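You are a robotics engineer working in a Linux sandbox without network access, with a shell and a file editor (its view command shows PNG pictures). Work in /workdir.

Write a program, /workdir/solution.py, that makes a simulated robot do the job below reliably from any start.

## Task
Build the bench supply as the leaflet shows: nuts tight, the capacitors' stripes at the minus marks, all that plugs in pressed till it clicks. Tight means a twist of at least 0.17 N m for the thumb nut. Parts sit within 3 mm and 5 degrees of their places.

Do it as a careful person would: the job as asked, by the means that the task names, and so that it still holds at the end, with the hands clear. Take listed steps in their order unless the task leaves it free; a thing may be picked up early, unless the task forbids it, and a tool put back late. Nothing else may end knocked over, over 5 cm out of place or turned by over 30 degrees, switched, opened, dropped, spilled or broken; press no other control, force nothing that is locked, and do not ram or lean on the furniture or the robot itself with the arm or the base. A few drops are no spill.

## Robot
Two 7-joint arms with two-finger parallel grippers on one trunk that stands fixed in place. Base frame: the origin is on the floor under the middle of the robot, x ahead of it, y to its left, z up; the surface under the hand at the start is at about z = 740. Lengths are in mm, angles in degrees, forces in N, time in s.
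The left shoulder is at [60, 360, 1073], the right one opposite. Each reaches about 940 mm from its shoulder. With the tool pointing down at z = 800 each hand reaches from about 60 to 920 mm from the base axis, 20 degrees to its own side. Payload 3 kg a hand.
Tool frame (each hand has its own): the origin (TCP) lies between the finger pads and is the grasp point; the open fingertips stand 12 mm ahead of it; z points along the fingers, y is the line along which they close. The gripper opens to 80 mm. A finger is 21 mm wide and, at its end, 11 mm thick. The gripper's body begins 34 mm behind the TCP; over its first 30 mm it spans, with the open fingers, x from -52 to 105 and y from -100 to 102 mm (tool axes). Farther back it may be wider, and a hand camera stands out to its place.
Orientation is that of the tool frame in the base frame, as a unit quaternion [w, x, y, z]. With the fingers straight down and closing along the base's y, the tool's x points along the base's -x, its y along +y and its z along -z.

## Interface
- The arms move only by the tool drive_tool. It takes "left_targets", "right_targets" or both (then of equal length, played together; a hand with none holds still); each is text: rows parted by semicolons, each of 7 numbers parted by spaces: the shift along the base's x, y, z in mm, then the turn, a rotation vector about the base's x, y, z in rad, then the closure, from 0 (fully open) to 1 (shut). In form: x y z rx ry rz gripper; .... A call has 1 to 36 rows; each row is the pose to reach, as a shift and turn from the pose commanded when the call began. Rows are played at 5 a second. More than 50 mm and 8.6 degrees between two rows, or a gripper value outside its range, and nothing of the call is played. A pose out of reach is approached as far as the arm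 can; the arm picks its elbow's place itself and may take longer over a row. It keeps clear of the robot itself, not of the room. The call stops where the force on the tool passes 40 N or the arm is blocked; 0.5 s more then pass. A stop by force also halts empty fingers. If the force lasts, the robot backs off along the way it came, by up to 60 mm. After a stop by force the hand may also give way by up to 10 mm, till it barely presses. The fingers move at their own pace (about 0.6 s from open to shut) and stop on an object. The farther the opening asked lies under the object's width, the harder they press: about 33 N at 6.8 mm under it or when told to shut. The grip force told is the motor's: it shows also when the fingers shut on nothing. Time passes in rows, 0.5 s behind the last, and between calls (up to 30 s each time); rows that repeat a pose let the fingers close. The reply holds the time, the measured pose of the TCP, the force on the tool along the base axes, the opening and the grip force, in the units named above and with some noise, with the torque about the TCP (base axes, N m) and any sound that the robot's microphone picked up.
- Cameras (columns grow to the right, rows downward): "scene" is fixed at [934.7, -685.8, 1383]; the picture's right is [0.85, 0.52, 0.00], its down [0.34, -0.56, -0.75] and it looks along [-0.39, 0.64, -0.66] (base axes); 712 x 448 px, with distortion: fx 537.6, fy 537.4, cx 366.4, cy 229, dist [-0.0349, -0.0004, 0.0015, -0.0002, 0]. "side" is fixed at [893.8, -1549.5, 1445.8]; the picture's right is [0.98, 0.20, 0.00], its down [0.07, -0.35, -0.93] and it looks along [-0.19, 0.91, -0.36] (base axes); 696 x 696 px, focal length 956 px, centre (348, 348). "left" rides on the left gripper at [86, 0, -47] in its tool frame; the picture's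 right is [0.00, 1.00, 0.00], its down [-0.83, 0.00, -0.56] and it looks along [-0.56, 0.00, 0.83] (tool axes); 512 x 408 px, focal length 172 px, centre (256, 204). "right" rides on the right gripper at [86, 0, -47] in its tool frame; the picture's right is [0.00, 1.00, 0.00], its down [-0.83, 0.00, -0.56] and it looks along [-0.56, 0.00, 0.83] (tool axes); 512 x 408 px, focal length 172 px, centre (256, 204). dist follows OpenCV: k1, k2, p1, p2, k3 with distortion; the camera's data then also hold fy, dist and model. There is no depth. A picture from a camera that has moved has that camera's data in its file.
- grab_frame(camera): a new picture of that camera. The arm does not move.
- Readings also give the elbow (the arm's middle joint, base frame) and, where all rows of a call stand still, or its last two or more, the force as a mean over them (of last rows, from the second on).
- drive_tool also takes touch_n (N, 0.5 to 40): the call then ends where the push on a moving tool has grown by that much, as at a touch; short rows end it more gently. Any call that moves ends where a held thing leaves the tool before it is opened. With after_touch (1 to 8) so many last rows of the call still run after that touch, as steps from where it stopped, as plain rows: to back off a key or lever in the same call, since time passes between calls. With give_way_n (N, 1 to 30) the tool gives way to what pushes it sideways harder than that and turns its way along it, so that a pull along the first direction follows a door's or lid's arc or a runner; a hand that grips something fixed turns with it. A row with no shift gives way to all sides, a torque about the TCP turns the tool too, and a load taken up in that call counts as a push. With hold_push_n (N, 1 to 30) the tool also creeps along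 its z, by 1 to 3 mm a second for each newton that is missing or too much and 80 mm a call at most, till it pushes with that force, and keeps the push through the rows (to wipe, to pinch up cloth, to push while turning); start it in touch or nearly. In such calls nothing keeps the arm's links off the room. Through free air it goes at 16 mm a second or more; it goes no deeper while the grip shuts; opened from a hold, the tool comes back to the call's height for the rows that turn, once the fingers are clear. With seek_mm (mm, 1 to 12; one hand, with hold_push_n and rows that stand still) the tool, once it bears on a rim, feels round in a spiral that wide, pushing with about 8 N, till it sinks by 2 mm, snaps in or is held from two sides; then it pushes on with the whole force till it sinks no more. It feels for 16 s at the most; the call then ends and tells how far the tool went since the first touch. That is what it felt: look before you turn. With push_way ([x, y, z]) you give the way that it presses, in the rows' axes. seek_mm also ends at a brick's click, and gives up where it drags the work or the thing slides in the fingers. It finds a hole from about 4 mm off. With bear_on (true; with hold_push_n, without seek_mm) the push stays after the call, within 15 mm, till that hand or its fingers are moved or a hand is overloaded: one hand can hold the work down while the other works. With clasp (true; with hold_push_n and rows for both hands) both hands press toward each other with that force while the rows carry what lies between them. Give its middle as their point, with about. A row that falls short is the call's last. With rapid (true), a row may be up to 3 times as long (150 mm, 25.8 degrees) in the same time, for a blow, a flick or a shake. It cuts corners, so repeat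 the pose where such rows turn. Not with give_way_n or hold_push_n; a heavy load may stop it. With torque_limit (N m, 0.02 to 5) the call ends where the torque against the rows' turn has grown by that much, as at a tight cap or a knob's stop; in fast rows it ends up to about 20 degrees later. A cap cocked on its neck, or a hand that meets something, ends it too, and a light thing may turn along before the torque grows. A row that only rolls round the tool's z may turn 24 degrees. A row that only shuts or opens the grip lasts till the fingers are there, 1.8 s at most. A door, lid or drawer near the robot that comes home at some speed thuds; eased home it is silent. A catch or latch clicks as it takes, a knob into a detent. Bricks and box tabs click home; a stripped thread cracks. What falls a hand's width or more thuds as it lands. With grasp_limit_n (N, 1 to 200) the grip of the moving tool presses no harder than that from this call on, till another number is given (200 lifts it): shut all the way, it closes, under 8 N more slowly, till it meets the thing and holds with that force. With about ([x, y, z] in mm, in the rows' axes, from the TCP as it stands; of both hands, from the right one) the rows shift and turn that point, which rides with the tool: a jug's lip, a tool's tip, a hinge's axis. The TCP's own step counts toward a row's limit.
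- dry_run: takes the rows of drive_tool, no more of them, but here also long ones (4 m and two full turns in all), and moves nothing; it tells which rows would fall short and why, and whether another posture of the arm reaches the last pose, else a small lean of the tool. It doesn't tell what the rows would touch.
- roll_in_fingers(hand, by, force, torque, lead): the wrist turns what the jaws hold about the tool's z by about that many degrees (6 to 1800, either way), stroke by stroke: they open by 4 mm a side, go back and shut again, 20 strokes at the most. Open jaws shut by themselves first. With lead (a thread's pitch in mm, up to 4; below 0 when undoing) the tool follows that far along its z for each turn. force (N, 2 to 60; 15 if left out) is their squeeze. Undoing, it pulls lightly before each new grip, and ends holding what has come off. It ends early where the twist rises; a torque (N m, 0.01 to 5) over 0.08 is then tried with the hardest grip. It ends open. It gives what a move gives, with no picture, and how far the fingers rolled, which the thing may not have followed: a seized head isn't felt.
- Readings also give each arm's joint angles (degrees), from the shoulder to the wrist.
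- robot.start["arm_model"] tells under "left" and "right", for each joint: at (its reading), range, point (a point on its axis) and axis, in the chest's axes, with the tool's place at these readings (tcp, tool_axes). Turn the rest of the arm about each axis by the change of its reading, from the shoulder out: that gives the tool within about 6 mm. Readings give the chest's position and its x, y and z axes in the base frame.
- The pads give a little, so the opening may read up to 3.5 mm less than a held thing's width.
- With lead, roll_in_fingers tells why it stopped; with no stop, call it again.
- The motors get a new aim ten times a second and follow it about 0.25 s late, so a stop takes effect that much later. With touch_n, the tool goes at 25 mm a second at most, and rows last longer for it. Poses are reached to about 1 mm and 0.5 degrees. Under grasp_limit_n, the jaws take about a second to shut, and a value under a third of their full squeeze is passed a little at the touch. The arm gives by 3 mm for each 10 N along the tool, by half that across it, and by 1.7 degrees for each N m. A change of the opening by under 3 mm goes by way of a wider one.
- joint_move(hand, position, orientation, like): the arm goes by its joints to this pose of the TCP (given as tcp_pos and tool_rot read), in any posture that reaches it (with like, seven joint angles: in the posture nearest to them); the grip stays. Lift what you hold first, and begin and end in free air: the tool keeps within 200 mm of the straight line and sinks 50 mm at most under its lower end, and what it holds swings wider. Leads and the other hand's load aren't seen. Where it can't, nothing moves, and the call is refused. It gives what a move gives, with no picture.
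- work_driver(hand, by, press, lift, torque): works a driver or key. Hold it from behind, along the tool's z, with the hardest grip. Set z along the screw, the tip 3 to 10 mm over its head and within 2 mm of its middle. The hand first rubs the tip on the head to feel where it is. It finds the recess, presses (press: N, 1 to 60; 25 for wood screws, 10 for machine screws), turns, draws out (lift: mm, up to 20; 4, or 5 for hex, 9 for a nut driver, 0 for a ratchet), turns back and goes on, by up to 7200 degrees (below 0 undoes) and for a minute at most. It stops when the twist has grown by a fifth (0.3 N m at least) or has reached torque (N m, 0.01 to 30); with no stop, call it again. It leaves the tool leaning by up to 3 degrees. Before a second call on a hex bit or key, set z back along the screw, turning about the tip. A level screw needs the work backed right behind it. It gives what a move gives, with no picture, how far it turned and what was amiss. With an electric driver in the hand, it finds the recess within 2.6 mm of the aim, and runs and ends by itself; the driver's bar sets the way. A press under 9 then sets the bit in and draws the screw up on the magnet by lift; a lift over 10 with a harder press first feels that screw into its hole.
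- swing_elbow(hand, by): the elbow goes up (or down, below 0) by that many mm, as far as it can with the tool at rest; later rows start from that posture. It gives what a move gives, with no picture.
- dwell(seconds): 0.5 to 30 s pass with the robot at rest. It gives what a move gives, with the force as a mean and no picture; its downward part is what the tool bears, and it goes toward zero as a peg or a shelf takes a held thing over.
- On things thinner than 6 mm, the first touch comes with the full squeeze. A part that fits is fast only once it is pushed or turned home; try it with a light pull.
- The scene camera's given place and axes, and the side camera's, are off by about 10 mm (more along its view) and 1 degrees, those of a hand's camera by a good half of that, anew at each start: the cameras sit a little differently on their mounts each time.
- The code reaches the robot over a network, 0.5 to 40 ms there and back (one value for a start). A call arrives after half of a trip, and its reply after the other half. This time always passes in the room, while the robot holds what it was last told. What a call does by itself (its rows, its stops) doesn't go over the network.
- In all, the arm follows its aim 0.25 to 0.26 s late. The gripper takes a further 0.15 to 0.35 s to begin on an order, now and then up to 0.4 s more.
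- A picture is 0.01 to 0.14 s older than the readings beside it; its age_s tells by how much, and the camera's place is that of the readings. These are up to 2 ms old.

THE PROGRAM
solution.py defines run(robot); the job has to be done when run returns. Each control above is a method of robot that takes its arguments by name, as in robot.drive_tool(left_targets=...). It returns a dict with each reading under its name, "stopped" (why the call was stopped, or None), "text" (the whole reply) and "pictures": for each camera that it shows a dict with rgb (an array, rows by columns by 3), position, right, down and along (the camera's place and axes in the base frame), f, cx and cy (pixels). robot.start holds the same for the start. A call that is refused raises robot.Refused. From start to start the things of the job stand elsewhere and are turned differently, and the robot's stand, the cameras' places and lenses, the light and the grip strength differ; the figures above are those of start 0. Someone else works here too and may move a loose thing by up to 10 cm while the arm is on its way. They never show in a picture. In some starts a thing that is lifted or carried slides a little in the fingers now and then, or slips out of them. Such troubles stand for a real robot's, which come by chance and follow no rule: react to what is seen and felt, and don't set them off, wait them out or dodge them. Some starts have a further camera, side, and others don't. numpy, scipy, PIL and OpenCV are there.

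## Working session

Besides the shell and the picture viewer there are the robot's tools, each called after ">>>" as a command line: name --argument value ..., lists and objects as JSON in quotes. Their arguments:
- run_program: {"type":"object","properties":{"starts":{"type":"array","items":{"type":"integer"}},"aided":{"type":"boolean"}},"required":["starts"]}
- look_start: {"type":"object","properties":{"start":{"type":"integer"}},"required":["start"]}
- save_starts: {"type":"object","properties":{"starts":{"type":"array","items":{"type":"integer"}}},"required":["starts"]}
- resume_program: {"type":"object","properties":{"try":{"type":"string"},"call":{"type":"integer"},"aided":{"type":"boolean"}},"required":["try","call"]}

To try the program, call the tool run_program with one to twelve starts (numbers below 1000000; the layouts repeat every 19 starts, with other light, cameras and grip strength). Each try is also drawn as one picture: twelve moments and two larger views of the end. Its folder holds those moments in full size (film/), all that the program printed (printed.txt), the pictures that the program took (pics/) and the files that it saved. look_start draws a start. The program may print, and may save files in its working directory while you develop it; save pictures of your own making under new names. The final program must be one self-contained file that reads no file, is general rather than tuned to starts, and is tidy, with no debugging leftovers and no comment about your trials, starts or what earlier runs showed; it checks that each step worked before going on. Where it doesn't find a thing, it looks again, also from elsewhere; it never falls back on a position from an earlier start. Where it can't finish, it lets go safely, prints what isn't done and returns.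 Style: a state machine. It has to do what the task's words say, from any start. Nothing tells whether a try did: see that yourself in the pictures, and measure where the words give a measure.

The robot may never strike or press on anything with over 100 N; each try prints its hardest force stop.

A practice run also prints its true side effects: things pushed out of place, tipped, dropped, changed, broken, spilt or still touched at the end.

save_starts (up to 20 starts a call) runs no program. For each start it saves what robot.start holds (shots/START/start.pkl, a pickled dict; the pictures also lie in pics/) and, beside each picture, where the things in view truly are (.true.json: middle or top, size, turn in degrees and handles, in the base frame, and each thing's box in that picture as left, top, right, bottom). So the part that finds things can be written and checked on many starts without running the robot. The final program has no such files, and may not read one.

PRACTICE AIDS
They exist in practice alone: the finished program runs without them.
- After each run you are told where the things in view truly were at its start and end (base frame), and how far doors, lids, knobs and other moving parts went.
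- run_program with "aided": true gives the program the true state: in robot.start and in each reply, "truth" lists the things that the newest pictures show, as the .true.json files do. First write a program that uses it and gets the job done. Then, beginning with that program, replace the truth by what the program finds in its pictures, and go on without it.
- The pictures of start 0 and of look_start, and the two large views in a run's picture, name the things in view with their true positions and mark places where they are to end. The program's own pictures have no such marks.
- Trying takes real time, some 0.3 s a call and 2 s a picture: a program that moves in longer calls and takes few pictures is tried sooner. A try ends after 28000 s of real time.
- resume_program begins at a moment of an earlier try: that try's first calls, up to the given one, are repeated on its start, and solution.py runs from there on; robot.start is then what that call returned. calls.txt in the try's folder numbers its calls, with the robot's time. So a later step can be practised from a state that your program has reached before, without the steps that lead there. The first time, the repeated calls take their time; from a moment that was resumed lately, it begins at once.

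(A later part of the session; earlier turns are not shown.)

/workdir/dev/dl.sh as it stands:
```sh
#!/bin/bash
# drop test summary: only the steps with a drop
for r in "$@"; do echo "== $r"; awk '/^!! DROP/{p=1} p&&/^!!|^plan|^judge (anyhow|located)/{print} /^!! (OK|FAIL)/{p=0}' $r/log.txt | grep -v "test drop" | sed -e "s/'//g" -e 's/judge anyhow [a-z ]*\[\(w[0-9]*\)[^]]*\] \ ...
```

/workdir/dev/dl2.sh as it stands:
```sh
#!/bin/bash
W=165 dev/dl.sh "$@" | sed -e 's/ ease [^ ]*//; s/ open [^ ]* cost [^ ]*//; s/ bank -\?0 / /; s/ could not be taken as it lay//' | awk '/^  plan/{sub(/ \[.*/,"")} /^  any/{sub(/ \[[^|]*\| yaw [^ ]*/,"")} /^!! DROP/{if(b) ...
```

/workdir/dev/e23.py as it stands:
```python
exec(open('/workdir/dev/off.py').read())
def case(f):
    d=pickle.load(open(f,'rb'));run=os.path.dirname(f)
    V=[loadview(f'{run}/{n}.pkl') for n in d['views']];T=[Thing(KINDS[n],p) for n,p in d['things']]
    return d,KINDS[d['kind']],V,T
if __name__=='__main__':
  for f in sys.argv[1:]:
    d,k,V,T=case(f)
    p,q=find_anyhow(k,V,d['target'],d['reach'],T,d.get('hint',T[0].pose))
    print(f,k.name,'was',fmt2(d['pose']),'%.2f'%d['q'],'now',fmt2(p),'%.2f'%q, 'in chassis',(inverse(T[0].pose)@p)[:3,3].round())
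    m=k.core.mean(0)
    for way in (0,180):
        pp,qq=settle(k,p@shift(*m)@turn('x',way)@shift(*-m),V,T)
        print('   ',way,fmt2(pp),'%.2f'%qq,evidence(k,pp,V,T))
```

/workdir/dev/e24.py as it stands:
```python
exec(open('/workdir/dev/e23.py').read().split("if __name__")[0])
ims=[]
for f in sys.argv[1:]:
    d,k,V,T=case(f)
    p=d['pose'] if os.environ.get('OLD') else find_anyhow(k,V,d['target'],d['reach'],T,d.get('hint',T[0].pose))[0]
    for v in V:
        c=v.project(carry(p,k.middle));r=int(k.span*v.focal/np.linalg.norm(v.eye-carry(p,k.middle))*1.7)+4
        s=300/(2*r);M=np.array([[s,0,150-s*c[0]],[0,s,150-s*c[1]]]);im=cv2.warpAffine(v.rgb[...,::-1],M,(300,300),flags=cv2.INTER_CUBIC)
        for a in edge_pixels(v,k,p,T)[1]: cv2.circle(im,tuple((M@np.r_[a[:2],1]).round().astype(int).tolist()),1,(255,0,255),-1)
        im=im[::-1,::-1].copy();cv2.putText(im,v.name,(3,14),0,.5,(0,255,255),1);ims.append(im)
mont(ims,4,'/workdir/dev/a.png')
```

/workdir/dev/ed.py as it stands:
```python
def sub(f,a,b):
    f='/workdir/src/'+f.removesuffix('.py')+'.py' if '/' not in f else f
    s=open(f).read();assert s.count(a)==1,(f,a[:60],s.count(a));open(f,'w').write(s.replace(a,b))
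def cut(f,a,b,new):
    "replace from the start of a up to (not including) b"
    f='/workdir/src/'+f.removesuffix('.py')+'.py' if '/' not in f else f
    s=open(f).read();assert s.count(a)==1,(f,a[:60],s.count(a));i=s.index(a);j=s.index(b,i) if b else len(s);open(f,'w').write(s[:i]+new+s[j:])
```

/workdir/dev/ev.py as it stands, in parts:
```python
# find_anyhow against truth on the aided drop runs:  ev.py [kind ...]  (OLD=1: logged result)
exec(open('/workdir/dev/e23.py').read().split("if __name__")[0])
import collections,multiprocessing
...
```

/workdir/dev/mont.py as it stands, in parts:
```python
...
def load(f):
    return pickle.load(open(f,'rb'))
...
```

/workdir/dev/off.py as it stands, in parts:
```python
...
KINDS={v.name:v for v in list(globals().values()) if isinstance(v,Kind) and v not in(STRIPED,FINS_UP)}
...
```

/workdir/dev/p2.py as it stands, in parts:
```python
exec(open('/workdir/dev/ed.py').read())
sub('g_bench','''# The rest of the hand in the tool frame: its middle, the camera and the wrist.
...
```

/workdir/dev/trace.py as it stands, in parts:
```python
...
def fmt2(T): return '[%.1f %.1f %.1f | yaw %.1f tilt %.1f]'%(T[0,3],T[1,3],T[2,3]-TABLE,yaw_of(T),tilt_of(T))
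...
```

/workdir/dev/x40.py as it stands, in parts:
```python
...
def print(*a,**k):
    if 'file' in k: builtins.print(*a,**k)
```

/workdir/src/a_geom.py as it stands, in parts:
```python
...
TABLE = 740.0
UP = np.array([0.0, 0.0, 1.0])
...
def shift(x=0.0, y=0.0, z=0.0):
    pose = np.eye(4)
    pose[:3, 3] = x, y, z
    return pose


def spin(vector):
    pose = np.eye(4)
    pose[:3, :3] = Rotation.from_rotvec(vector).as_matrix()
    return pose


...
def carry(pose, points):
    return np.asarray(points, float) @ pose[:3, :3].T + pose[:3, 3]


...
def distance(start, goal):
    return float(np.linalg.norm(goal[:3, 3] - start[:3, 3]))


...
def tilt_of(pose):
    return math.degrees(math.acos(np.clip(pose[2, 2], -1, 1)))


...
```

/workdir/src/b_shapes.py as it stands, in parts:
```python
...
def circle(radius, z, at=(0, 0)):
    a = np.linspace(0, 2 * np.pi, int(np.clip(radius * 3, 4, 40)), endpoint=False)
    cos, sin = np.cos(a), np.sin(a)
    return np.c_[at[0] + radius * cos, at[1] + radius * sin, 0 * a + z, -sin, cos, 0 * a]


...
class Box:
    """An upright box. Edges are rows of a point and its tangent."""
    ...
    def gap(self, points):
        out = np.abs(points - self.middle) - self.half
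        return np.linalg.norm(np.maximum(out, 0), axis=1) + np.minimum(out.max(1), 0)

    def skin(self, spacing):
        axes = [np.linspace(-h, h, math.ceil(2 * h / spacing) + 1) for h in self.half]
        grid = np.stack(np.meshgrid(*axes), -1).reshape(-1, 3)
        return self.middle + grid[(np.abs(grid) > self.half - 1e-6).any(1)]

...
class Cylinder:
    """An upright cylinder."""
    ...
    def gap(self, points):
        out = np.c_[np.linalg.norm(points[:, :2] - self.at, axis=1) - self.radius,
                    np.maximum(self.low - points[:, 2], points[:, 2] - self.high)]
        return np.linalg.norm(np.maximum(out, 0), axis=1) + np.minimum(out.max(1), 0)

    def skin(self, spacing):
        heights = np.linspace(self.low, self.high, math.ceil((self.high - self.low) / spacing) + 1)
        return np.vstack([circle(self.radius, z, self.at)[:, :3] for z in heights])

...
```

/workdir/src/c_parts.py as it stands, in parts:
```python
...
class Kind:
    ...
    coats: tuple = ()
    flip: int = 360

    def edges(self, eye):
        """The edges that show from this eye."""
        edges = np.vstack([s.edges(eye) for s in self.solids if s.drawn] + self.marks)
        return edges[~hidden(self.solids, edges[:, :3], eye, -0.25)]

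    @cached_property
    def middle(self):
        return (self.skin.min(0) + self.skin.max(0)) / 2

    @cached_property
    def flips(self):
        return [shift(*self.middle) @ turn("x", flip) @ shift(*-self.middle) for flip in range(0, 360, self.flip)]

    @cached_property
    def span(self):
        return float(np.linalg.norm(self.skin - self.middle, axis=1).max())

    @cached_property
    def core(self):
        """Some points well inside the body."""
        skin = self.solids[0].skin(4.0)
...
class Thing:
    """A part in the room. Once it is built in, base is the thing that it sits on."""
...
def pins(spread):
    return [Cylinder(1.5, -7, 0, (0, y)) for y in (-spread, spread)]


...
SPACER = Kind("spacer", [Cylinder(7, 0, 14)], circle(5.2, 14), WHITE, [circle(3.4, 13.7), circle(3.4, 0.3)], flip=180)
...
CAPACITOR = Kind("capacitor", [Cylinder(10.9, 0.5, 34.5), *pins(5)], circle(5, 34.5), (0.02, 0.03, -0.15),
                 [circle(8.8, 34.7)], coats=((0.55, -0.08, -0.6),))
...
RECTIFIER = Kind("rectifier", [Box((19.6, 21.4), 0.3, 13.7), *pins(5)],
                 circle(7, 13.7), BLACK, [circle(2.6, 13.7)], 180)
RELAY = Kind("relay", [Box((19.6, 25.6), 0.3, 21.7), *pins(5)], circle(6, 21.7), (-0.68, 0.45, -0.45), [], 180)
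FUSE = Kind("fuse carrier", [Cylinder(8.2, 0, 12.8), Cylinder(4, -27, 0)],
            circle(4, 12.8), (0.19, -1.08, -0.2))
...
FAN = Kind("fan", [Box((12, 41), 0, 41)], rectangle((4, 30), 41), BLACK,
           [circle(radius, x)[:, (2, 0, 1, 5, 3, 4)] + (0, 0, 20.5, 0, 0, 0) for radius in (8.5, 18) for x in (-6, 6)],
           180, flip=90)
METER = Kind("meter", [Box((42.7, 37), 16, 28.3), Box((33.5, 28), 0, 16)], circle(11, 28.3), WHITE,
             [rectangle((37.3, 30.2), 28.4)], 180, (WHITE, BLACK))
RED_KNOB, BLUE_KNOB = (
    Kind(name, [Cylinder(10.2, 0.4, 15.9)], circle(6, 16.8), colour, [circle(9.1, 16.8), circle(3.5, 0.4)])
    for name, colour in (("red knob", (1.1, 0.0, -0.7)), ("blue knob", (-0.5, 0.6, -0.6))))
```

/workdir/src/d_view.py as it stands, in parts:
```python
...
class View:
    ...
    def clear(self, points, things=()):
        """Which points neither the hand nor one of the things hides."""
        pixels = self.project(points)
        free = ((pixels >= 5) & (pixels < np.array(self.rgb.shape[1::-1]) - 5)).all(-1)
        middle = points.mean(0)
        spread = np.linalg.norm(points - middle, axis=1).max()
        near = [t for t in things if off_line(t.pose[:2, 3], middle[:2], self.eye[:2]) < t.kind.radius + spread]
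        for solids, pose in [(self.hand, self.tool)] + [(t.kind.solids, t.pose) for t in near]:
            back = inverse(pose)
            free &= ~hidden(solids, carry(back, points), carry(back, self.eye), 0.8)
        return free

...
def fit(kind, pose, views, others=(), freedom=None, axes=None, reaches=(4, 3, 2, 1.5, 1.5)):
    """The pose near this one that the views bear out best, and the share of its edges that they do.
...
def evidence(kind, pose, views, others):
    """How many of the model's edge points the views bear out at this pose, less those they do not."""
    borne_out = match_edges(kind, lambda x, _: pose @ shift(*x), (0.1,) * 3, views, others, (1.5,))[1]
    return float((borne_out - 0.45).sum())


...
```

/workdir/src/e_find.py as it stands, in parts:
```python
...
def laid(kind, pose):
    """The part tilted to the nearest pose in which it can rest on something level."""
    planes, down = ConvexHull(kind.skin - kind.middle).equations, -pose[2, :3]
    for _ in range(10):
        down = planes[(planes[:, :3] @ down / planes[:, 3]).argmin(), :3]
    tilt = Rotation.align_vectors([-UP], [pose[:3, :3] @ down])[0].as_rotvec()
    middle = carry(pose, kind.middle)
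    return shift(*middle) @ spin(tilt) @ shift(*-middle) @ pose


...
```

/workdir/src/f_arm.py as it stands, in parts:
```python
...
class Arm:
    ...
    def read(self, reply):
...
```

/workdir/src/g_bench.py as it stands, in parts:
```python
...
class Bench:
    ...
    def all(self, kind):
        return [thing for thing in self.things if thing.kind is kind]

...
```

```bash
cd /workdir; for s in 224 226 227; do bash dev/dl2.sh runs/036_start$s | awk '/^!! DROP fuse/{p=1} p{print} /^!! (OK|FAIL) fuse/{p=0}' | cut -c1-170; done
```

```text
!! DROP fuse carrier row 8 at [645. -43. 827.]
  any w164 90 tilt 46.3] [655. -70. 756.] 0.67
!! T drag(the fuse carrier)
  any w168 90 tilt 92.9] [682. -79. 765.] 0.63
  any w172 30 tilt 95.1] [683. -79. 766.] 0.62
!! T drag(the fuse carrier)
  any w176 90 tilt 80.9] [686. -76. 765.] 0.63
  any w180 30 tilt 80.9] [686. -77. 764.] 0.65
  plan REST right score 0.13 w 16 z 19 lean 15->15 yaw 130->30
  any w185 90 tilt 81.2] [435. 111. 747.] 0.58
  any w189 30 tilt 81.2] [436. 111. 747.] 0.47
  any w193 90 tilt 80.9] [435. 111. 746.] 0.57
  any w197 30 tilt 80.9] [435. 111. 747.] 0.49
  any w201 90 tilt 81.2] [436. 111. 747.] 0.62
  any w205 30 tilt 81.2] [436. 111. 747.] 0.46
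  any w209 90 tilt 81.2] [436. 111. 746.] 0.55
  any w213 30 tilt 81.2] [436. 111. 746.] 0.53
  plan PLUG right score 0.39 w 16 z 14 lean -39->42 yaw 29->131
!! OK fuse carrier 460 s setbacks 4
!! DROP fuse carrier row 5 at [ 671. -105.  818.]
  any w106 90 tilt 81.2] [ 700. -135.  755.] 0.59
  any w110 30 tilt 77.8] [ 700. -134.  755.] 0.58
!! T drag(the fuse carrier)
  any w114 90 tilt 88.5] [ 691. -135.  757.] 0.60
  any w118 30 tilt 87.0] [ 691. -135.  756.] 0.65
!! T drag(the fuse carrier)
  any w122 90 tilt 88.3] [ 676. -131.  756.] 0.59
  any w126 30 tilt 88.1] [ 675. -131.  756.] 0.65
  plan REST right score 0.06 w 16 z 10 lean 0->0 yaw -47->-30
  any w131 90 tilt 90.4] [478. 121. 747.] 0.63
  any w135 30 tilt 81.2] [478. 122. 746.] 0.46
  any w139 90 tilt 81.2] [477. 120. 746.] 0.45
  any w143 30 tilt 89.2] [478. 121. 747.] 0.59
  plan REST right score -0.02 w 16 z 7 lean -0->0 yaw 152->150
  any w148 90 tilt 81.2] [479. 121. 746.] 0.48
  any w152 30 tilt 89.2] [480. 120. 747.] 0.66
  plan REST left score -0.05 w 16 z 6 lean 0->0 yaw -28->-90
  any w157 90 tilt 81.2] [479. 121. 746.] 0.58
  any w161 30 tilt 81.2] [480. 121. 746.] 0.61
  plan PLUG right score 0.40 w 16 z 14 lean -39->42 yaw 90->141
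!! OK fuse carrier 528 s setbacks 6
!! DROP fuse carrier row 9 at [633. -23. 828.]
  any w156 90 tilt 90.7] [688. -74. 757.] 0.71
  any w160 30 tilt 90.5] [688. -74. 757.] 0.70
!! T drag(the fuse carrier)
  any w164 90 tilt 90.7] [ 690. -106.  757.] 0.72
  plan REST right score 0.10 w 16 z 7 lean -15->-15 yaw -58->-30
  any w169 90 tilt 90.5] [437. 126. 748.] 0.70
  plan REST left score 0.20 w 16 z 8 lean -0->0 yaw -28->0
  any w174 90 tilt 81.2] [436. 130. 746.] 0.62
  any w178 30 tilt 81.2] [436. 130. 746.] 0.61
  plan REST right score 0.38 w 16 z 13 lean 25->-56 yaw -1->60
  any w183 90 tilt 180.0] [347.  22. 760.] 0.57
  any w187 30 tilt 180.0] [347.  23. 760.] 0.52
  plan REST right score 0.11 w 16 z -4 lean 15->-39 yaw -44->-30
  any w192 90 tilt 81.2] [448. 122. 746.] 0.60
  any w196 30 tilt 81.2] [448. 122. 746.] 0.57
  plan PLUG right score 0.42 w 16 z 14 lean -39->42 yaw 152->141
!! T insert(the fuse carrier did not go in)
  plan PLUG right score 0.42 w 16 z 14 lean -39->42 yaw 152->141
!! T insert(the fuse carrier did not go in)
  plan RACK right score 0.82 w 16 z 14 lean 40->42 yaw 141->-58
!! FAIL fuse carrier time 563 s
```

```bash
cd /workdir; export OMP_NUM_THREADS=1; OLD=1 python3 dev/e24.py runs/036_start224/any_w189.pkl runs/036_start226/any_w135.pkl runs/036_start227/any_w196.pkl runs/036_start227/any_w169.pkl; python3 - <<'E'
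import pickle,glob
for f in ['runs/036_start224/w189','runs/036_start226/w135','runs/036_start227/w196','runs/036_start227/w169']:
    d=pickle.load(open(glob.glob(f+'_*')[0],'rb'));print([t for t in d.get('truth') or [] if 'fuse' in t['name']])
E
```

```text
[]
[]
[]
[]
```

View /workdir/dev/a.png

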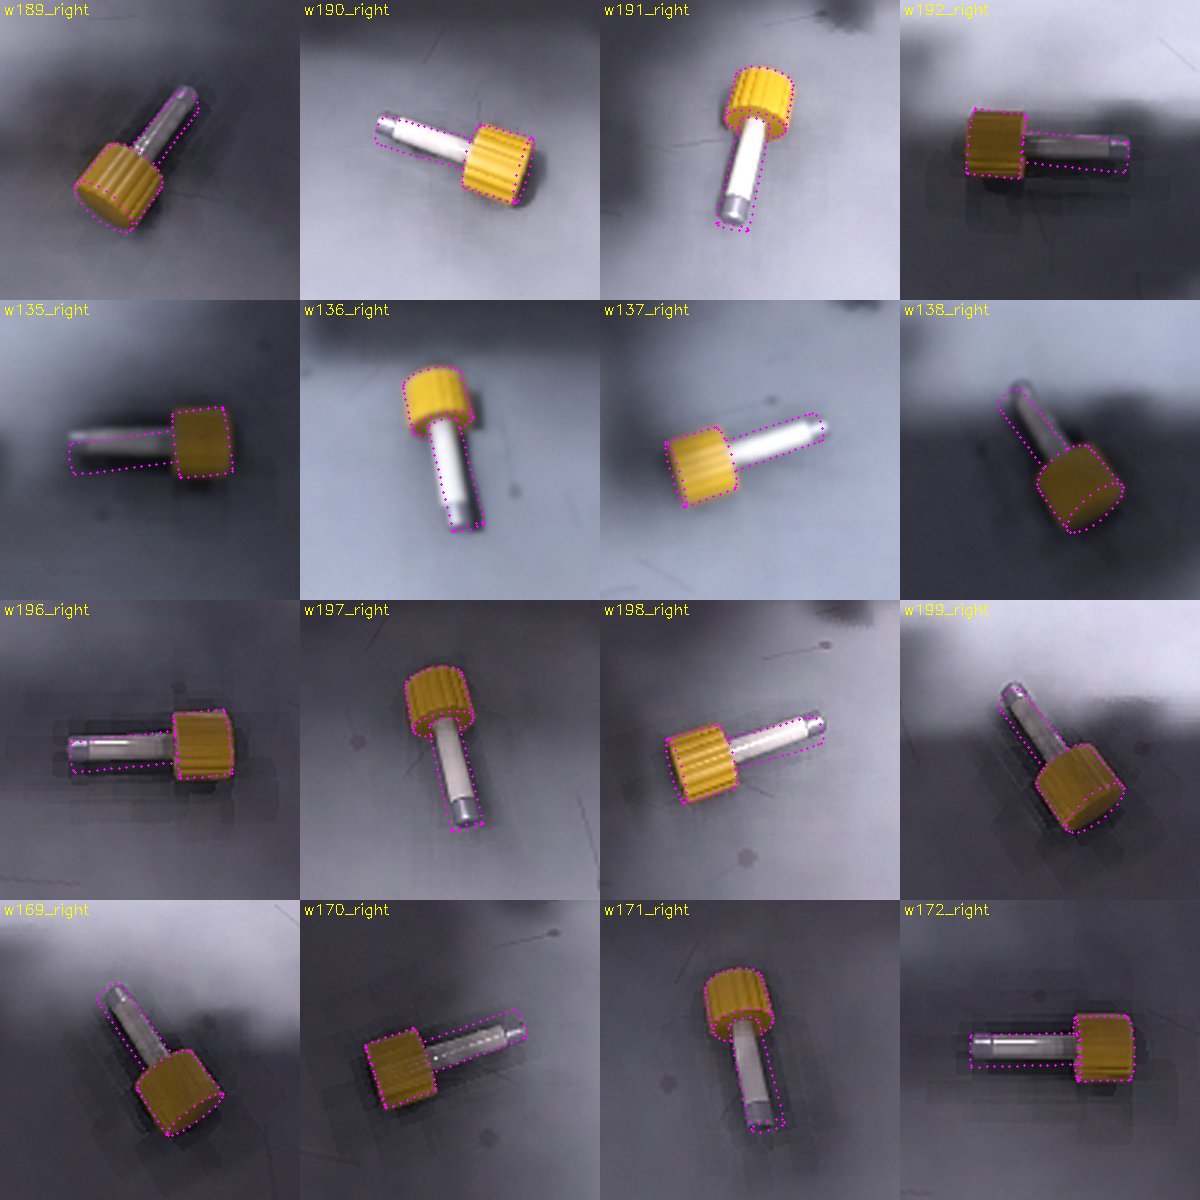

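```bash
cd /workdir; export OMP_NUM_THREADS=1; cat > dev/e47.py <<'E'
exec(open('/workdir/dev/e23.py').read().split("if __name__")[0])
F=['runs/036_start224/any_w189.pkl','runs/036_start224/any_w209.pkl','runs/036_start226/any_w135.pkl','runs/036_start226/any_w157.pkl','runs/036_start227/any_w196.pkl','runs/036_start227/any_w169.pkl','runs/036_start227/any_w174.pkl']
C=[case(f) for f in F]
def trial(R,H,r,L):
    k=replace(FUSE,solids=[Cylinder(R,0,H),Cylinder(r,-L,0)]);o=[]
    for d,_,V,T in C:
        p=d['pose'];m=carry(p,[0,0,6]);ax=np.cross(p[:3,2],UP);ax/=np.linalg.norm(ax)
        p=shift(*m)@spin(-ax*np.radians(90-tilt_of(p)))@shift(*-m)@p
        p,q=fit(k,p,V,T,(20,20,20,20,20,20),reaches=(4,3,2,1.5,1.5));o.append((q,tilt_of(p),carry(p,[0,0,6])[2]-TABLE,evidence(k,p,V,T)))
    o=np.array(o);print(R,H,r,L,'q %.3f ev %.0f'%(o[:,0].mean(),o[:,3].mean()),'tilt',o[:,1].round(),'z',o[:,2].round(1))
for r in (4,3.4,3,2.8,2.6,2.4): trial(8.2,12.8,r,27)
for L in (25,26,26.5,27.5,28): trial(8.2,12.8,2.7,L)
for R in (7.8,8,8.4): trial(R,12.8,2.7,27)
for H in (12,12.4,13.2): trial(8.2,H,2.7,27)
E
python3 dev/e47.py; cat src/d_view.py | sed -n 95,203p
```

```text
8.2 12.8 4 27 q 0.678 ev 73 tilt [90. 88. 90. 88. 89. 90. 90.] z [8.3 7.8 7.5 7.6 7.6 8.1 8. ]
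8.2 12.8 3.4 27 q 0.730 ev 88 tilt [90. 90. 87. 88. 89. 90. 89.] z [8.4 7.9 7.7 7.7 7.7 8.1 8.1]
8.2 12.8 3 27 q 0.834 ev 120 tilt [90. 90. 90. 90. 89. 90. 90.] z [8.5 8.  7.3 8.  7.8 8.  8.3]
8.2 12.8 2.8 27 q 0.829 ev 118 tilt [90. 91. 90. 90. 90. 90. 90.] z [8.6 8.1 7.3 8.  7.8 8.  8.1]
8.2 12.8 2.6 27 q 0.803 ev 108 tilt [91. 92. 89. 90. 90. 89. 90.] z [8.8 8.1 7.2 8.  7.9 8.  8.1]
8.2 12.8 2.4 27 q 0.774 ev 99 tilt [90. 91. 88. 89. 89. 90. 89.] z [8.6 8.  7.2 7.9 7.7 8.1 8. ]
8.2 12.8 2.7 25 q 0.806 ev 106 tilt [91. 92. 90. 90. 90. 89. 90.] z [8.7 8.1 7.2 8.  7.9 8.  8.1]
8.2 12.8 2.7 26 q 0.806 ev 111 tilt [91. 91. 90. 90. 91. 89. 90.] z [8.7 8.1 7.2 8.  7.8 8.1 8.1]
8.2 12.8 2.7 26.5 q 0.814 ev 112 tilt [91. 91. 90. 90. 90. 90. 90.] z [8.7 8.1 7.2 8.  7.9 7.9 8.1]
8.2 12.8 2.7 27.5 q 0.812 ev 111 tilt [90. 91. 90. 90. 90. 90. 90.] z [8.7 8.1 7.2 7.9 7.8 7.9 8.1]
8.2 12.8 2.7 28 q 0.790 ev 108 tilt [90. 91. 90. 90. 90. 89. 90.] z [8.7 8.  7.2 8.  7.9 8.  8.1]
7.8 12.8 2.7 27 q 0.775 ev 101 tilt [90. 90. 88. 90. 90. 89. 90.] z [8.8 8.4 8.2 8.1 8.3 8.5 8.8]
8 12.8 2.7 27 q 0.811 ev 113 tilt [90. 91. 89. 90. 90. 89. 90.] z [8.9 8.2 7.6 7.9 8.1 8.2 8.5]
8.4 12.8 2.7 27 q 0.828 ev 120 tilt [91. 91. 90. 90. 90. 90. 90.] z [8.5 8.  7.2 7.8 7.7 7.7 8. ]
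8.2 12 2.7 27 q 0.743 ev 92 tilt [87. 92. 87. 90. 88. 87. 90.] z [8.9 7.9 8.1 8.1 8.2 8.5 8.8]
8.2 12.4 2.7 27 q 0.803 ev 107 tilt [91. 92. 90. 90. 90. 89. 91.] z [8.7 8.1 7.2 8.  7.9 8.3 8.7]
8.2 13.2 2.7 27 q 0.800 ev 109 tilt [91. 91. 90. 90. 91. 90. 90.] z [8.7 8.2 7.2 7.9 7.8 7.9 8.6]
        error = (base * normal).sum(1) / (np.linalg.norm(lines, axis=1) + 1e-9) * views[0].focal
        return error, (np.minimum(*depths) > 40) & (depths[0] < 1500), one[:, :3, 3] + a * depths[0][:, None]

    x, scale = np.zeros(6), np.array([6, 6, 6, 1.1, 1.1, 1.1])
    for limit in (8, 3, 1.5, 0.8, 0.6):
        error, ahead, points = misses(x)
        good = ahead & (np.abs(error) < limit)
        x = least_squares(lambda x: np.r_[misses(x)[0][good], 0.2 * x / scale], x,
                          loss="soft_l1", f_scale=limit / 4, x_scale=scale).x
    return moved(x), points[good]


def edge_pixels(view, kind, pose, others):
    """The model's edge points that this view shows: points, pixels and normals in the picture."""
    edges = kind.edges(carry(inverse(pose), view.eye))
    if upright(pose):
        edges = edges[edges[:, 2] > -0.1]
    if not len(edges):
        return np.zeros((3, 0, 3))
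    points = carry(pose, edges[:, :3])
    pixels = view.project(points)
    tangents = view.project(carry(pose, edges[:, :3] + 0.1 * edges[:, 3:])) - pixels
    lengths = np.linalg.norm(tangents, axis=1)
    keep = view.clear(points, others) & (lengths > 0.015)
    normals = tangents[keep][:, ::-1] * (1, -1) / lengths[keep, None]
    return edges[keep, :3], pixels[keep], normals


def nearest_edges(view, pixels, normals, reach):
    """How far along each normal the picture has an edge, and how strong it is."""
    steps = np.arange(-reach - 1.5, reach + 1.6, 0.5)
    lines = pixels[:, None] + steps[None, :, None] * normals[:, None]
    across = (normals[:, ::-1] * (-1, 1))[:, None]
    profile = sum(view.sample(lines + k * across) for k in (-1, 0, 1)) / 3
    slope = np.linalg.norm(profile[:, 3:] - profile[:, :-3], axis=2)
    offsets = (steps[3:] + steps[:-3]) / 2
    peaks = (slope[:, 1:-1] >= slope[:, 2:]) & (slope[:, 1:-1] >= slope[:, :-2])
    best = (np.sqrt(slope[:, 1:-1]) * peaks * np.exp(-0.5 * (offsets[1:-1] / reach) ** 2)).argmax(1) + 1
    rows = np.arange(len(pixels))
    before, top, after = (slope[rows, best + k] for k in (-1, 0, 1))
    fine = np.clip(0.25 * (before - after) / np.minimum(before - 2 * top + after, -1e-6), -0.5, 0.5)
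    return offsets[best] + fine, top * peaks[rows, best - 1]


def match_edges(kind, pose_at, freedom, views, others, reaches):
    """Finds the values x at which the model, at pose_at(x, view), lies on the edges in the views.

    freedom tells how far each value may stray. Returns x and which edge points are borne out.
    """
    x, prior = np.zeros(len(freedom)), np.diag(0.5 / np.square(freedom))
    for reach in reaches:
        slopes, errors, strengths = [], [], []
        for view in views:
            points, pixels, normals = edge_pixels(view, kind, pose_at(x, view), others)
            if len(points) < 5:
                continue
            error, strength = nearest_edges(view, pixels, normals, reach)
            nudged = [view.project(carry(pose_at(x + 0.01 * unit, view), points)) for unit in np.eye(len(x))]
            slopes.append(((np.array(nudged) - pixels) * normals).sum(2).T / 0.01)
            errors.append(error)
            strengths.append(strength)
        if not errors:
            return x, np.zeros(1, bool)
        slope, error = np.vstack(slopes), np.concatenate(errors)
        trust, step = np.clip((np.concatenate(strengths) - 8) / 25, 0, 1), 0 * x
        for _ in range(6):
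            weight = trust / (1 + ((error - slope @ step) / (0.3 * reach)) ** 2) ** 2
            step = np.linalg.solve(slope.T @ (slope * weight[:, None]) + prior,
                                   slope.T @ (weight * error) - prior @ x)
        x = x + step
    return x, (np.abs(error - slope @ step) < 0.8) & (trust > 0.1)


def fit(kind, pose, views, others=(), freedom=None, axes=None, reaches=(4, 3, 2, 1.5, 1.5)):
    """The pose near this one that the views bear out best, and the share of its edges that they do.

    freedom tells how far it may shift along and turn about the axes; without it, it stays standing.
    """
    freedom = np.array(freedom or (20, 20, 0, 0, 0, 20 if kind.period or not upright(pose) else 0), float)
    axes = shift(*carry(pose, kind.middle)) if axes is None else axes
    local, free = inverse(axes) @ pose, np.eye(6)[freedom > 0]

    def pose_at(x, _):
        return axes @ moved(x @ free) @ local

    x, borne_out = match_edges(kind, pose_at, freedom[freedom > 0], views, others, reaches)
    return pose_at(x, None), float(borne_out.mean())


def surest(fits):
    """Of several pairs of a pose and how well it fits, the best."""
    return max(fits, key=lambda entry: entry[1])


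def evidence(kind, pose, views, others):
    """How many of the model's edge points the views bear out at this pose, less those they do not."""
    borne_out = match_edges(kind, lambda x, _: pose @ shift(*x), (0.1,) * 3, views, others, (1.5,))[1]
    return float((borne_out - 0.45).sum())


def refine_mount(views, thing):
    """The last correction to a camera's mount, from a known thing that stands on the bench."""
    def pose_at(x, view):
        return view.pose @ inverse(view.pose @ moved(x[:6])) @ thing.pose @ placed(x[6], x[7], 0, x[8])

    freedom = (1, 1, 2, 0.2, 0.2, 0.2, 20, 20, 20)
    return moved(match_edges(thing.kind, pose_at, freedom, views, (), (4, 3, 2, 1.5, 1.5, 1.5))[0][:6])
```

```bash
cd /workdir; export OMP_NUM_THREADS=1; cat > dev/e48.py <<'E'
# refit the parts' dimensions on tumbled cases
exec(open('/workdir/dev/e23.py').read().split("if __name__")[0])
import multiprocessing
def P(r,L,s): return [Cylinder(r,-L,0,(0,y)) for y in(-s,s)]
M={CAPACITOR:([10.9,.5,34.5,1.5,7,5,8.8],lambda R,lo,hi,r,L,s,m:dict(solids=[Cylinder(R,lo,hi),*P(r,L,s)],marks=[circle(m,hi+.2)])),
 RECTIFIER:([19.6,21.4,.3,13.7,1.5,7,5],lambda a,b,lo,hi,r,L,s:dict(solids=[Box((a,b),lo,hi),*P(r,L,s)],marks=[circle(2.6,hi)])),
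 RELAY:([19.6,25.6,.3,21.7,1.5,7,5],lambda a,b,lo,hi,r,L,s:dict(solids=[Box((a,b),lo,hi),*P(r,L,s)])),
 FUSE:([8.2,12.8,3,27],lambda R,H,r,L:dict(solids=[Cylinder(R,0,H),Cylinder(r,-L,0)])),
 BLUE_KNOB:([10.2,.4,15.9,9.1,16.8,3.5],lambda R,lo,hi,m,mz,h:dict(solids=[Cylinder(R,lo,hi)],marks=[circle(m,mz),circle(h,lo)])),
 SPACER:([7,14,3.4],lambda R,H,h:dict(solids=[Cylinder(R,0,H)],marks=[circle(h,H-.3),circle(h,.3)])),
 METER:([42.7,37,16,28.3,33.5,28,0],lambda a,b,lo,hi,c,d,z:dict(solids=[Box((a,b),lo,hi),Box((c,d),z,lo)])),
 FAN:([12,41,41],lambda a,b,h:dict(solids=[Box((a,b),0,h)]))}
def work(i):
    k=list(M)[i];x,f=M[k];C=[];seen=[]
    for fn in sorted(glob.glob('runs/03[236]_*/any_*.pkl')):
        d=pickle.load(open(fn,'rb'))
        if d['kind']==k.name and d['q']>.55 and tilt_of(d['pose'])>40 and all(distance(d['pose'],p)>5 for p in seen): seen.append(d['pose']);C.append(fn)
    C=[case(fn) for fn in C[::max(1,len(C)//7)][:8]]
    if not C: return k.name+' no cases'
    def q(x):
        kk=replace(k,**f(*x));o=[]
        for d,_,V,T in C:
            p,s=fit(kk,d['pose'],V,T,(20,)*6,reaches=(3,2,1.5));o.append(evidence(kk,p,V,T))
        return np.mean(o)
    x=np.array(x,float);x0=x.copy();b=b0=q(x)
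    for st in(.6,.3):
        for j in range(len(x)):
            for s in(-st,st):
                while True:
                    y=x.copy();y[j]+=s;v=q(y)
                    if v>b+1: x,b=y,v
                    else: break
    return '%s n=%d ev %.0f->%.0f %s -> %s'%(k.name,len(C),b0,b,x0,x.round(1))
if __name__=='__main__':
    for r in multiprocessing.Pool(2).imap(work,range(len(M))): print(r,flush=True)
E
time python3 dev/e48.py
```

```text
capacitor n=8 ev 112->130 [10.9  0.5 34.5  1.5  7.   5.   8.8] -> [10.9  1.1 33.9  0.6  6.4  5.6  8.8]
rectifier n=8 ev 72->89 [19.6 21.4  0.3 13.7  1.5  7.   5. ] -> [19.  21.4  0.3 13.7  0.3  6.7  5. ]
relay n=8 ev 82->97 [19.6 25.6  0.3 21.7  1.5  7.   5. ] -> [19.6 25.3  0.3 21.4  0.3  6.4  5.6]
fuse carrier n=8 ev 89->96 [ 8.2 12.8  3.  27. ] -> [ 8.5 12.8  3.  27. ]
blue knob n=5 ev 103->110 [10.2  0.4 15.9  9.1 16.8  3.5] -> [10.2 -0.2 15.9  9.1 16.5  3.5]
spacer n=1 ev 51->51 [ 7.  14.   3.4] -> [ 7.  14.   3.4]
meter n=2 ev 188->228 [42.7 37.  16.  28.3 33.5 28.   0. ] -> [42.1 37.3 16.3 27.7 32.  28.   0. ]
fan n=8 ev 208->216 [12. 41. 41.] -> [12.  40.4 40.7]
real	0m15.213s
user	0m27.480s
sys	0m0.303s
```

```bash
cd /workdir; export OMP_NUM_THREADS=1; python3 - <<'E' > /tmp/l.txt
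import pickle,glob,numpy as np
for k in ('capacitor','rectifier','relay','heat sink'):
    L=[]
    for fn in sorted(glob.glob('runs/036_*/any_*.pkl')):
        d=pickle.load(open(fn,'rb'))
        if d['kind']==k and abs(d['pose'][2,2])<.3 and d['pose'][2,3]<770: L.append((d['q'],fn))
    if L: print(max(L)[1])
E
cat /tmp/l.txt; OLD=1 python3 dev/e24.py $(cat /tmp/l.txt)
```

```text
runs/036_start227/any_w068.pkl
runs/036_start224/any_w149.pkl
runs/036_start227/any_w088.pkl
runs/036_start225/any_w193.pkl
```

View /workdir/dev/a.png

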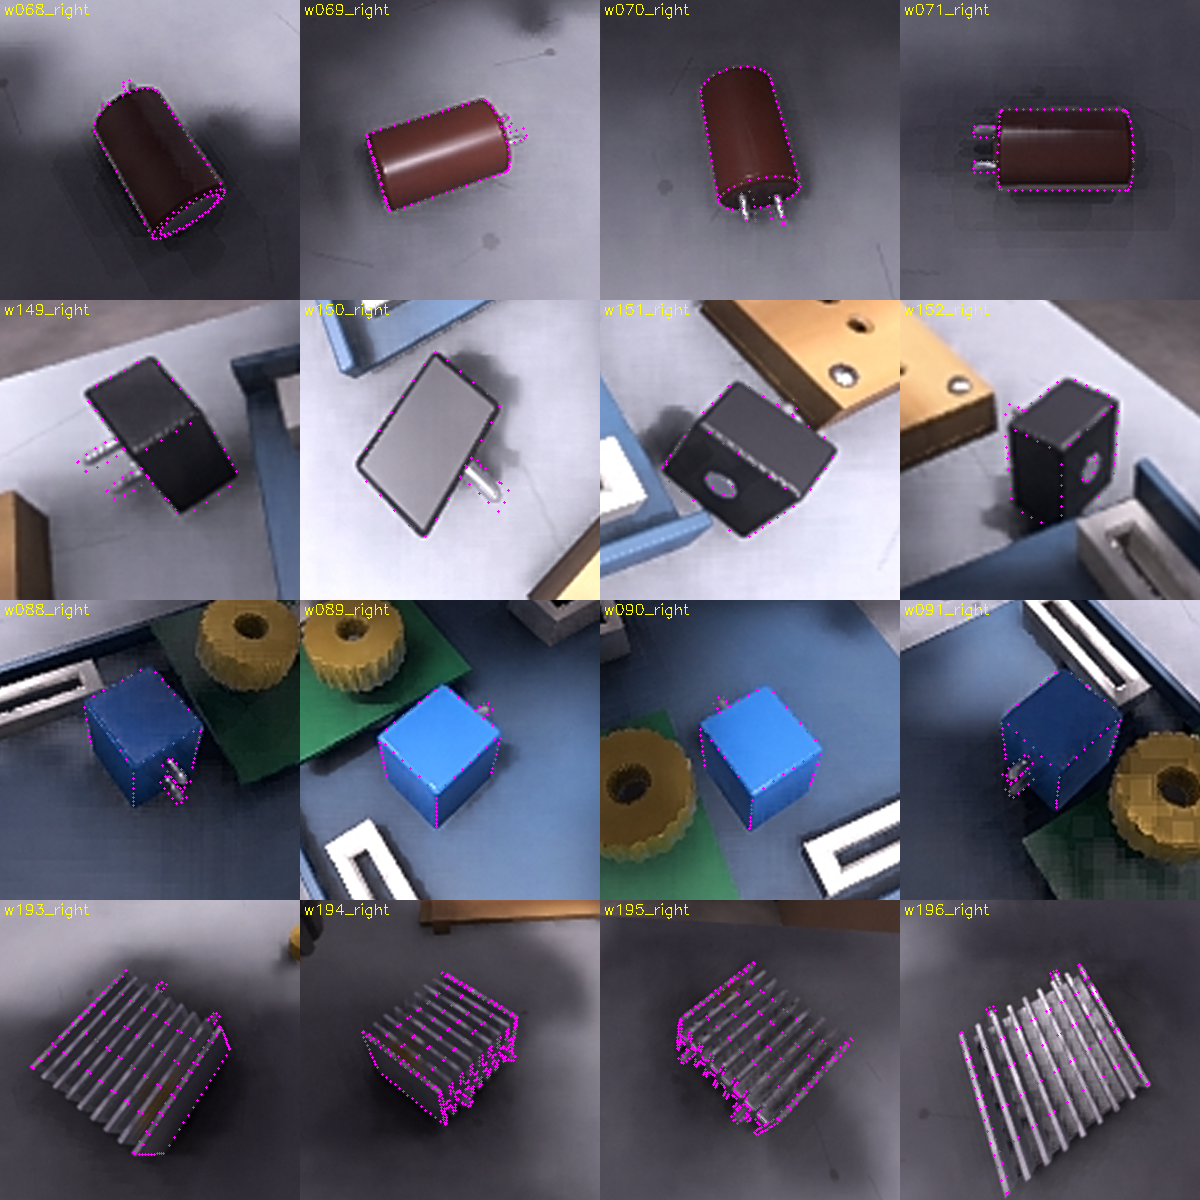

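```bash
cd /workdir; export OMP_NUM_THREADS=1; python3 - <<'E'
exec(open('dev/ed.py').read())
sub('c_parts','Cylinder(1.5, -7, 0, (0, y))','Cylinder(1.1, -7, 0, (0, y))')
sub('c_parts','Cylinder(4, -27, 0)','Cylinder(3, -27, 0)')
sub('c_parts','''    @cached_property
    def flips(self):''','''    @cached_property
    def balance(self):
        """The middle of its weight."""
        points = np.random.default_rng(0).uniform(self.skin.min(0), self.skin.max(0), (50000, 3))
        return points[Thing(self, shift()).gap(points) < 0].mean(0)

    @cached_property
    def flips(self):''')
sub('e_find','ConvexHull(kind.skin - kind.middle)','ConvexHull(kind.skin - kind.balance)')
sub('h_plan','    middle = points.mean(0)\n    ups','    middle = carry(pose, kind.balance)\n    ups')
E
cat > /tmp/t.py <<'E'
exec(open('/workdir/dev/e23.py').read().split("if __name__")[0])
for k in KINDS.values(): print(k.name,k.balance.round(1),k.middle.round(1),k.skin.mean(0).round(1))
for fn in sorted(glob.glob('runs/03[2356]_*/any_*.pkl')):
    d=pickle.load(open(fn,'rb'))
    if d['kind'] in('meter','clamp disc','panel') and d['q']>.5 and tilt_of(d['pose'])>20:
        d,k,V,T=case(fn);p,s=fit(k,d['pose'],V,T,(20,)*6);print(fn[5:],k.name,fmt2(d['pose']),'%.2f'%d['q'],'free %.0f'%tilt_of(p),'laid %.0f'%tilt_of(laid(k,p)))
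E
python3 /tmp/t.py
```

```text
chassis [ 5.8  9.4 11. ] [ 0.   0.  37.8] [ 1.5  4.7 10.5]
board [-2.3 -0.8  3.6] [0.  0.  5.5] [-3.1 -0.9  2.5]
panel [-0.  -1.2 35.5] [ 0.  0. 28.] [-0.  -1.4 35.9]
board's stand [ 0.6 -0.1  6. ] [0. 0. 6.] [0. 0. 6.]
low rack [ 0.5 -0.1  5.5] [0.  0.  5.5] [-0.   0.   5.5]
high rack [ 0.5 -0.1 15.9] [ 0.  0. 16.] [ 0.  0. 16.]
test rig [ 0.4 -0.2 20.3] [ 0.  0. 23.] [-0.   0.  16.6]
spacer [ 0. -0.  7.] [0. 0. 7.] [0. 0. 7.]
transformer [ 0.1 -0.1 15. ] [ 0.  0. 15.] [-0.   0.  15.1]
clamp disc [-0.  -0.   3.6] [0. 0. 6.] [-0.  -0.   4.4]
thumb nut [ 0.1 -0.   9.4] [0.  0.  7.8] [-0.   0.   8.5]
capacitor [ 0.  -0.  17.3] [ 0.   0.  13.8] [-0. -0. 16.]
rectifier [ 0.1 -0.   6.8] [0.  0.  3.4] [ 0.  -0.   5.6]
relay [ 0.1 -0.1 10.9] [0.  0.  7.4] [0.  0.  9.6]
fuse carrier [ 0.  -0.   1.9] [ 0.   0.  -7.1] [-0.   0.  -1.1]
heat sink [ 0.1 -0.1 22.3] [ 0.   0.  18.8] [-0.   0.  21.8]
fan [ 0.  -0.1 20.4] [ 0.   0.  20.5] [ 0.  -0.  20.5]
meter [ 0.1 -0.  15.9] [ 0.   0.  14.2] [ 0.   0.  16.5]
red knob [ 0.  -0.   8.1] [0.  0.  8.2] [-0.  -0.   8.2]
blue knob [ 0.  -0.   8.1] [0.  0.  8.2] [-0.  -0.   8.2]
032_start100/any_w040.pkl clamp disc [528.9 52.6 12.1 | yaw 0.0 tilt 180.0] 0.57 free 179 laid 180
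032_start100/any_w044.pkl clamp disc [528.7 52.7 12.0 | yaw -9.5 tilt 180.0] 0.57 free 180 laid 180
033_start105/any_w221.pkl meter [780.5 -100.9 16.8 | yaw 87.0 tilt 74.0] 0.76 free 74 laid 74
033_start105/any_w225.pkl meter [780.9 -100.9 16.7 | yaw 87.4 tilt 74.0] 0.77 free 74 laid 74
033_start105/any_w230.pkl meter [474.1 146.9 16.7 | yaw 149.9 tilt 74.0] 0.79 free 74 laid 74
033_start107/any_w036.pkl clamp disc [498.6 54.1 11.8 | yaw -45.0 tilt 180.0] 0.78 free 179 laid 180
033_start107/any_w040.pkl clamp disc [498.9 54.0 12.3 | yaw -45.0 tilt 180.0] 0.88 free 180 laid 180
033_start107/any_w044.pkl clamp disc [499.4 54.4 11.8 | yaw -104.0 tilt 180.0] 0.92 free 179 laid 180
033_start107/any_w048.pkl clamp disc [468.0 53.9 12.1 | yaw -7.1 tilt 180.0] 0.89 free 180 laid 180
033_start107/any_w053.pkl clamp disc [379.1 137.3 11.8 | yaw 90.0 tilt 180.0] 0.83 free 180 laid 180
033_start107/any_w058.pkl clamp disc [380.3 139.1 11.7 | yaw 45.0 tilt 180.0] 0.79 free 179 laid 180
033_start107/any_w063.pkl clamp disc [401.8 61.6 11.7 | yaw 90.0 tilt 180.0] 0.84 free 180 laid 180
033_start107/any_w068.pkl clamp disc [402.0 61.2 11.7 | yaw 180.0 tilt 180.0] 0.81 free 179 laid 180
033_start107/any_w073.pkl clamp disc [400.9 61.8 11.8 | yaw 172.9 tilt 180.0] 0.87 free 179 laid 180
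036_start224/any_w032.pkl clamp disc [697.4 38.2 33.8 | yaw -13.0 tilt 30.5] 0.71 free 31 laid 0
036_start226/any_w032.pkl clamp disc [501.8 71.0 9.4 | yaw 152.1 tilt 31.5] 0.76 free 31 laid 0
036_start226/any_w036.pkl clamp disc [501.9 70.4 10.7 | yaw 107.3 tilt 31.8] 0.77 free 32 laid 0
036_start226/any_w040.pkl clamp disc [505.2 67.9 9.3 | yaw -178.2 tilt 24.1] 0.82 free 24 laid 0
036_start226/any_w223.pkl panel [672.1 -84.2 21.6 | yaw -18.6 tilt 59.7] 0.64 free 60 laid 78
036_start226/any_w227.pkl panel [672.0 -84.2 21.5 | yaw -18.5 tilt 59.4] 0.71 free 59 laid 78
036_start226/any_w235.pkl panel [878.6 33.6 69.7 | yaw 129.9 tilt 82.6] 0.52 free 83 laid 86
036_start226/any_w263.pkl panel [665.2 -97.3 21.0 | yaw -19.4 tilt 57.8] 0.65 free 58 laid 78
036_start226/any_w267.pkl panel [665.2 -97.3 21.2 | yaw -19.6 tilt 57.7] 0.71 free 58 laid 78
036_start226/any_w275.pkl panel [665.1 -93.4 21.3 | yaw -21.0 tilt 57.9] 0.71 free 58 laid 78
036_start227/any_w254.pkl meter [702.3 -103.7 52.7 | yaw 127.0 tilt 31.0] 0.74 free 31 laid 0
```

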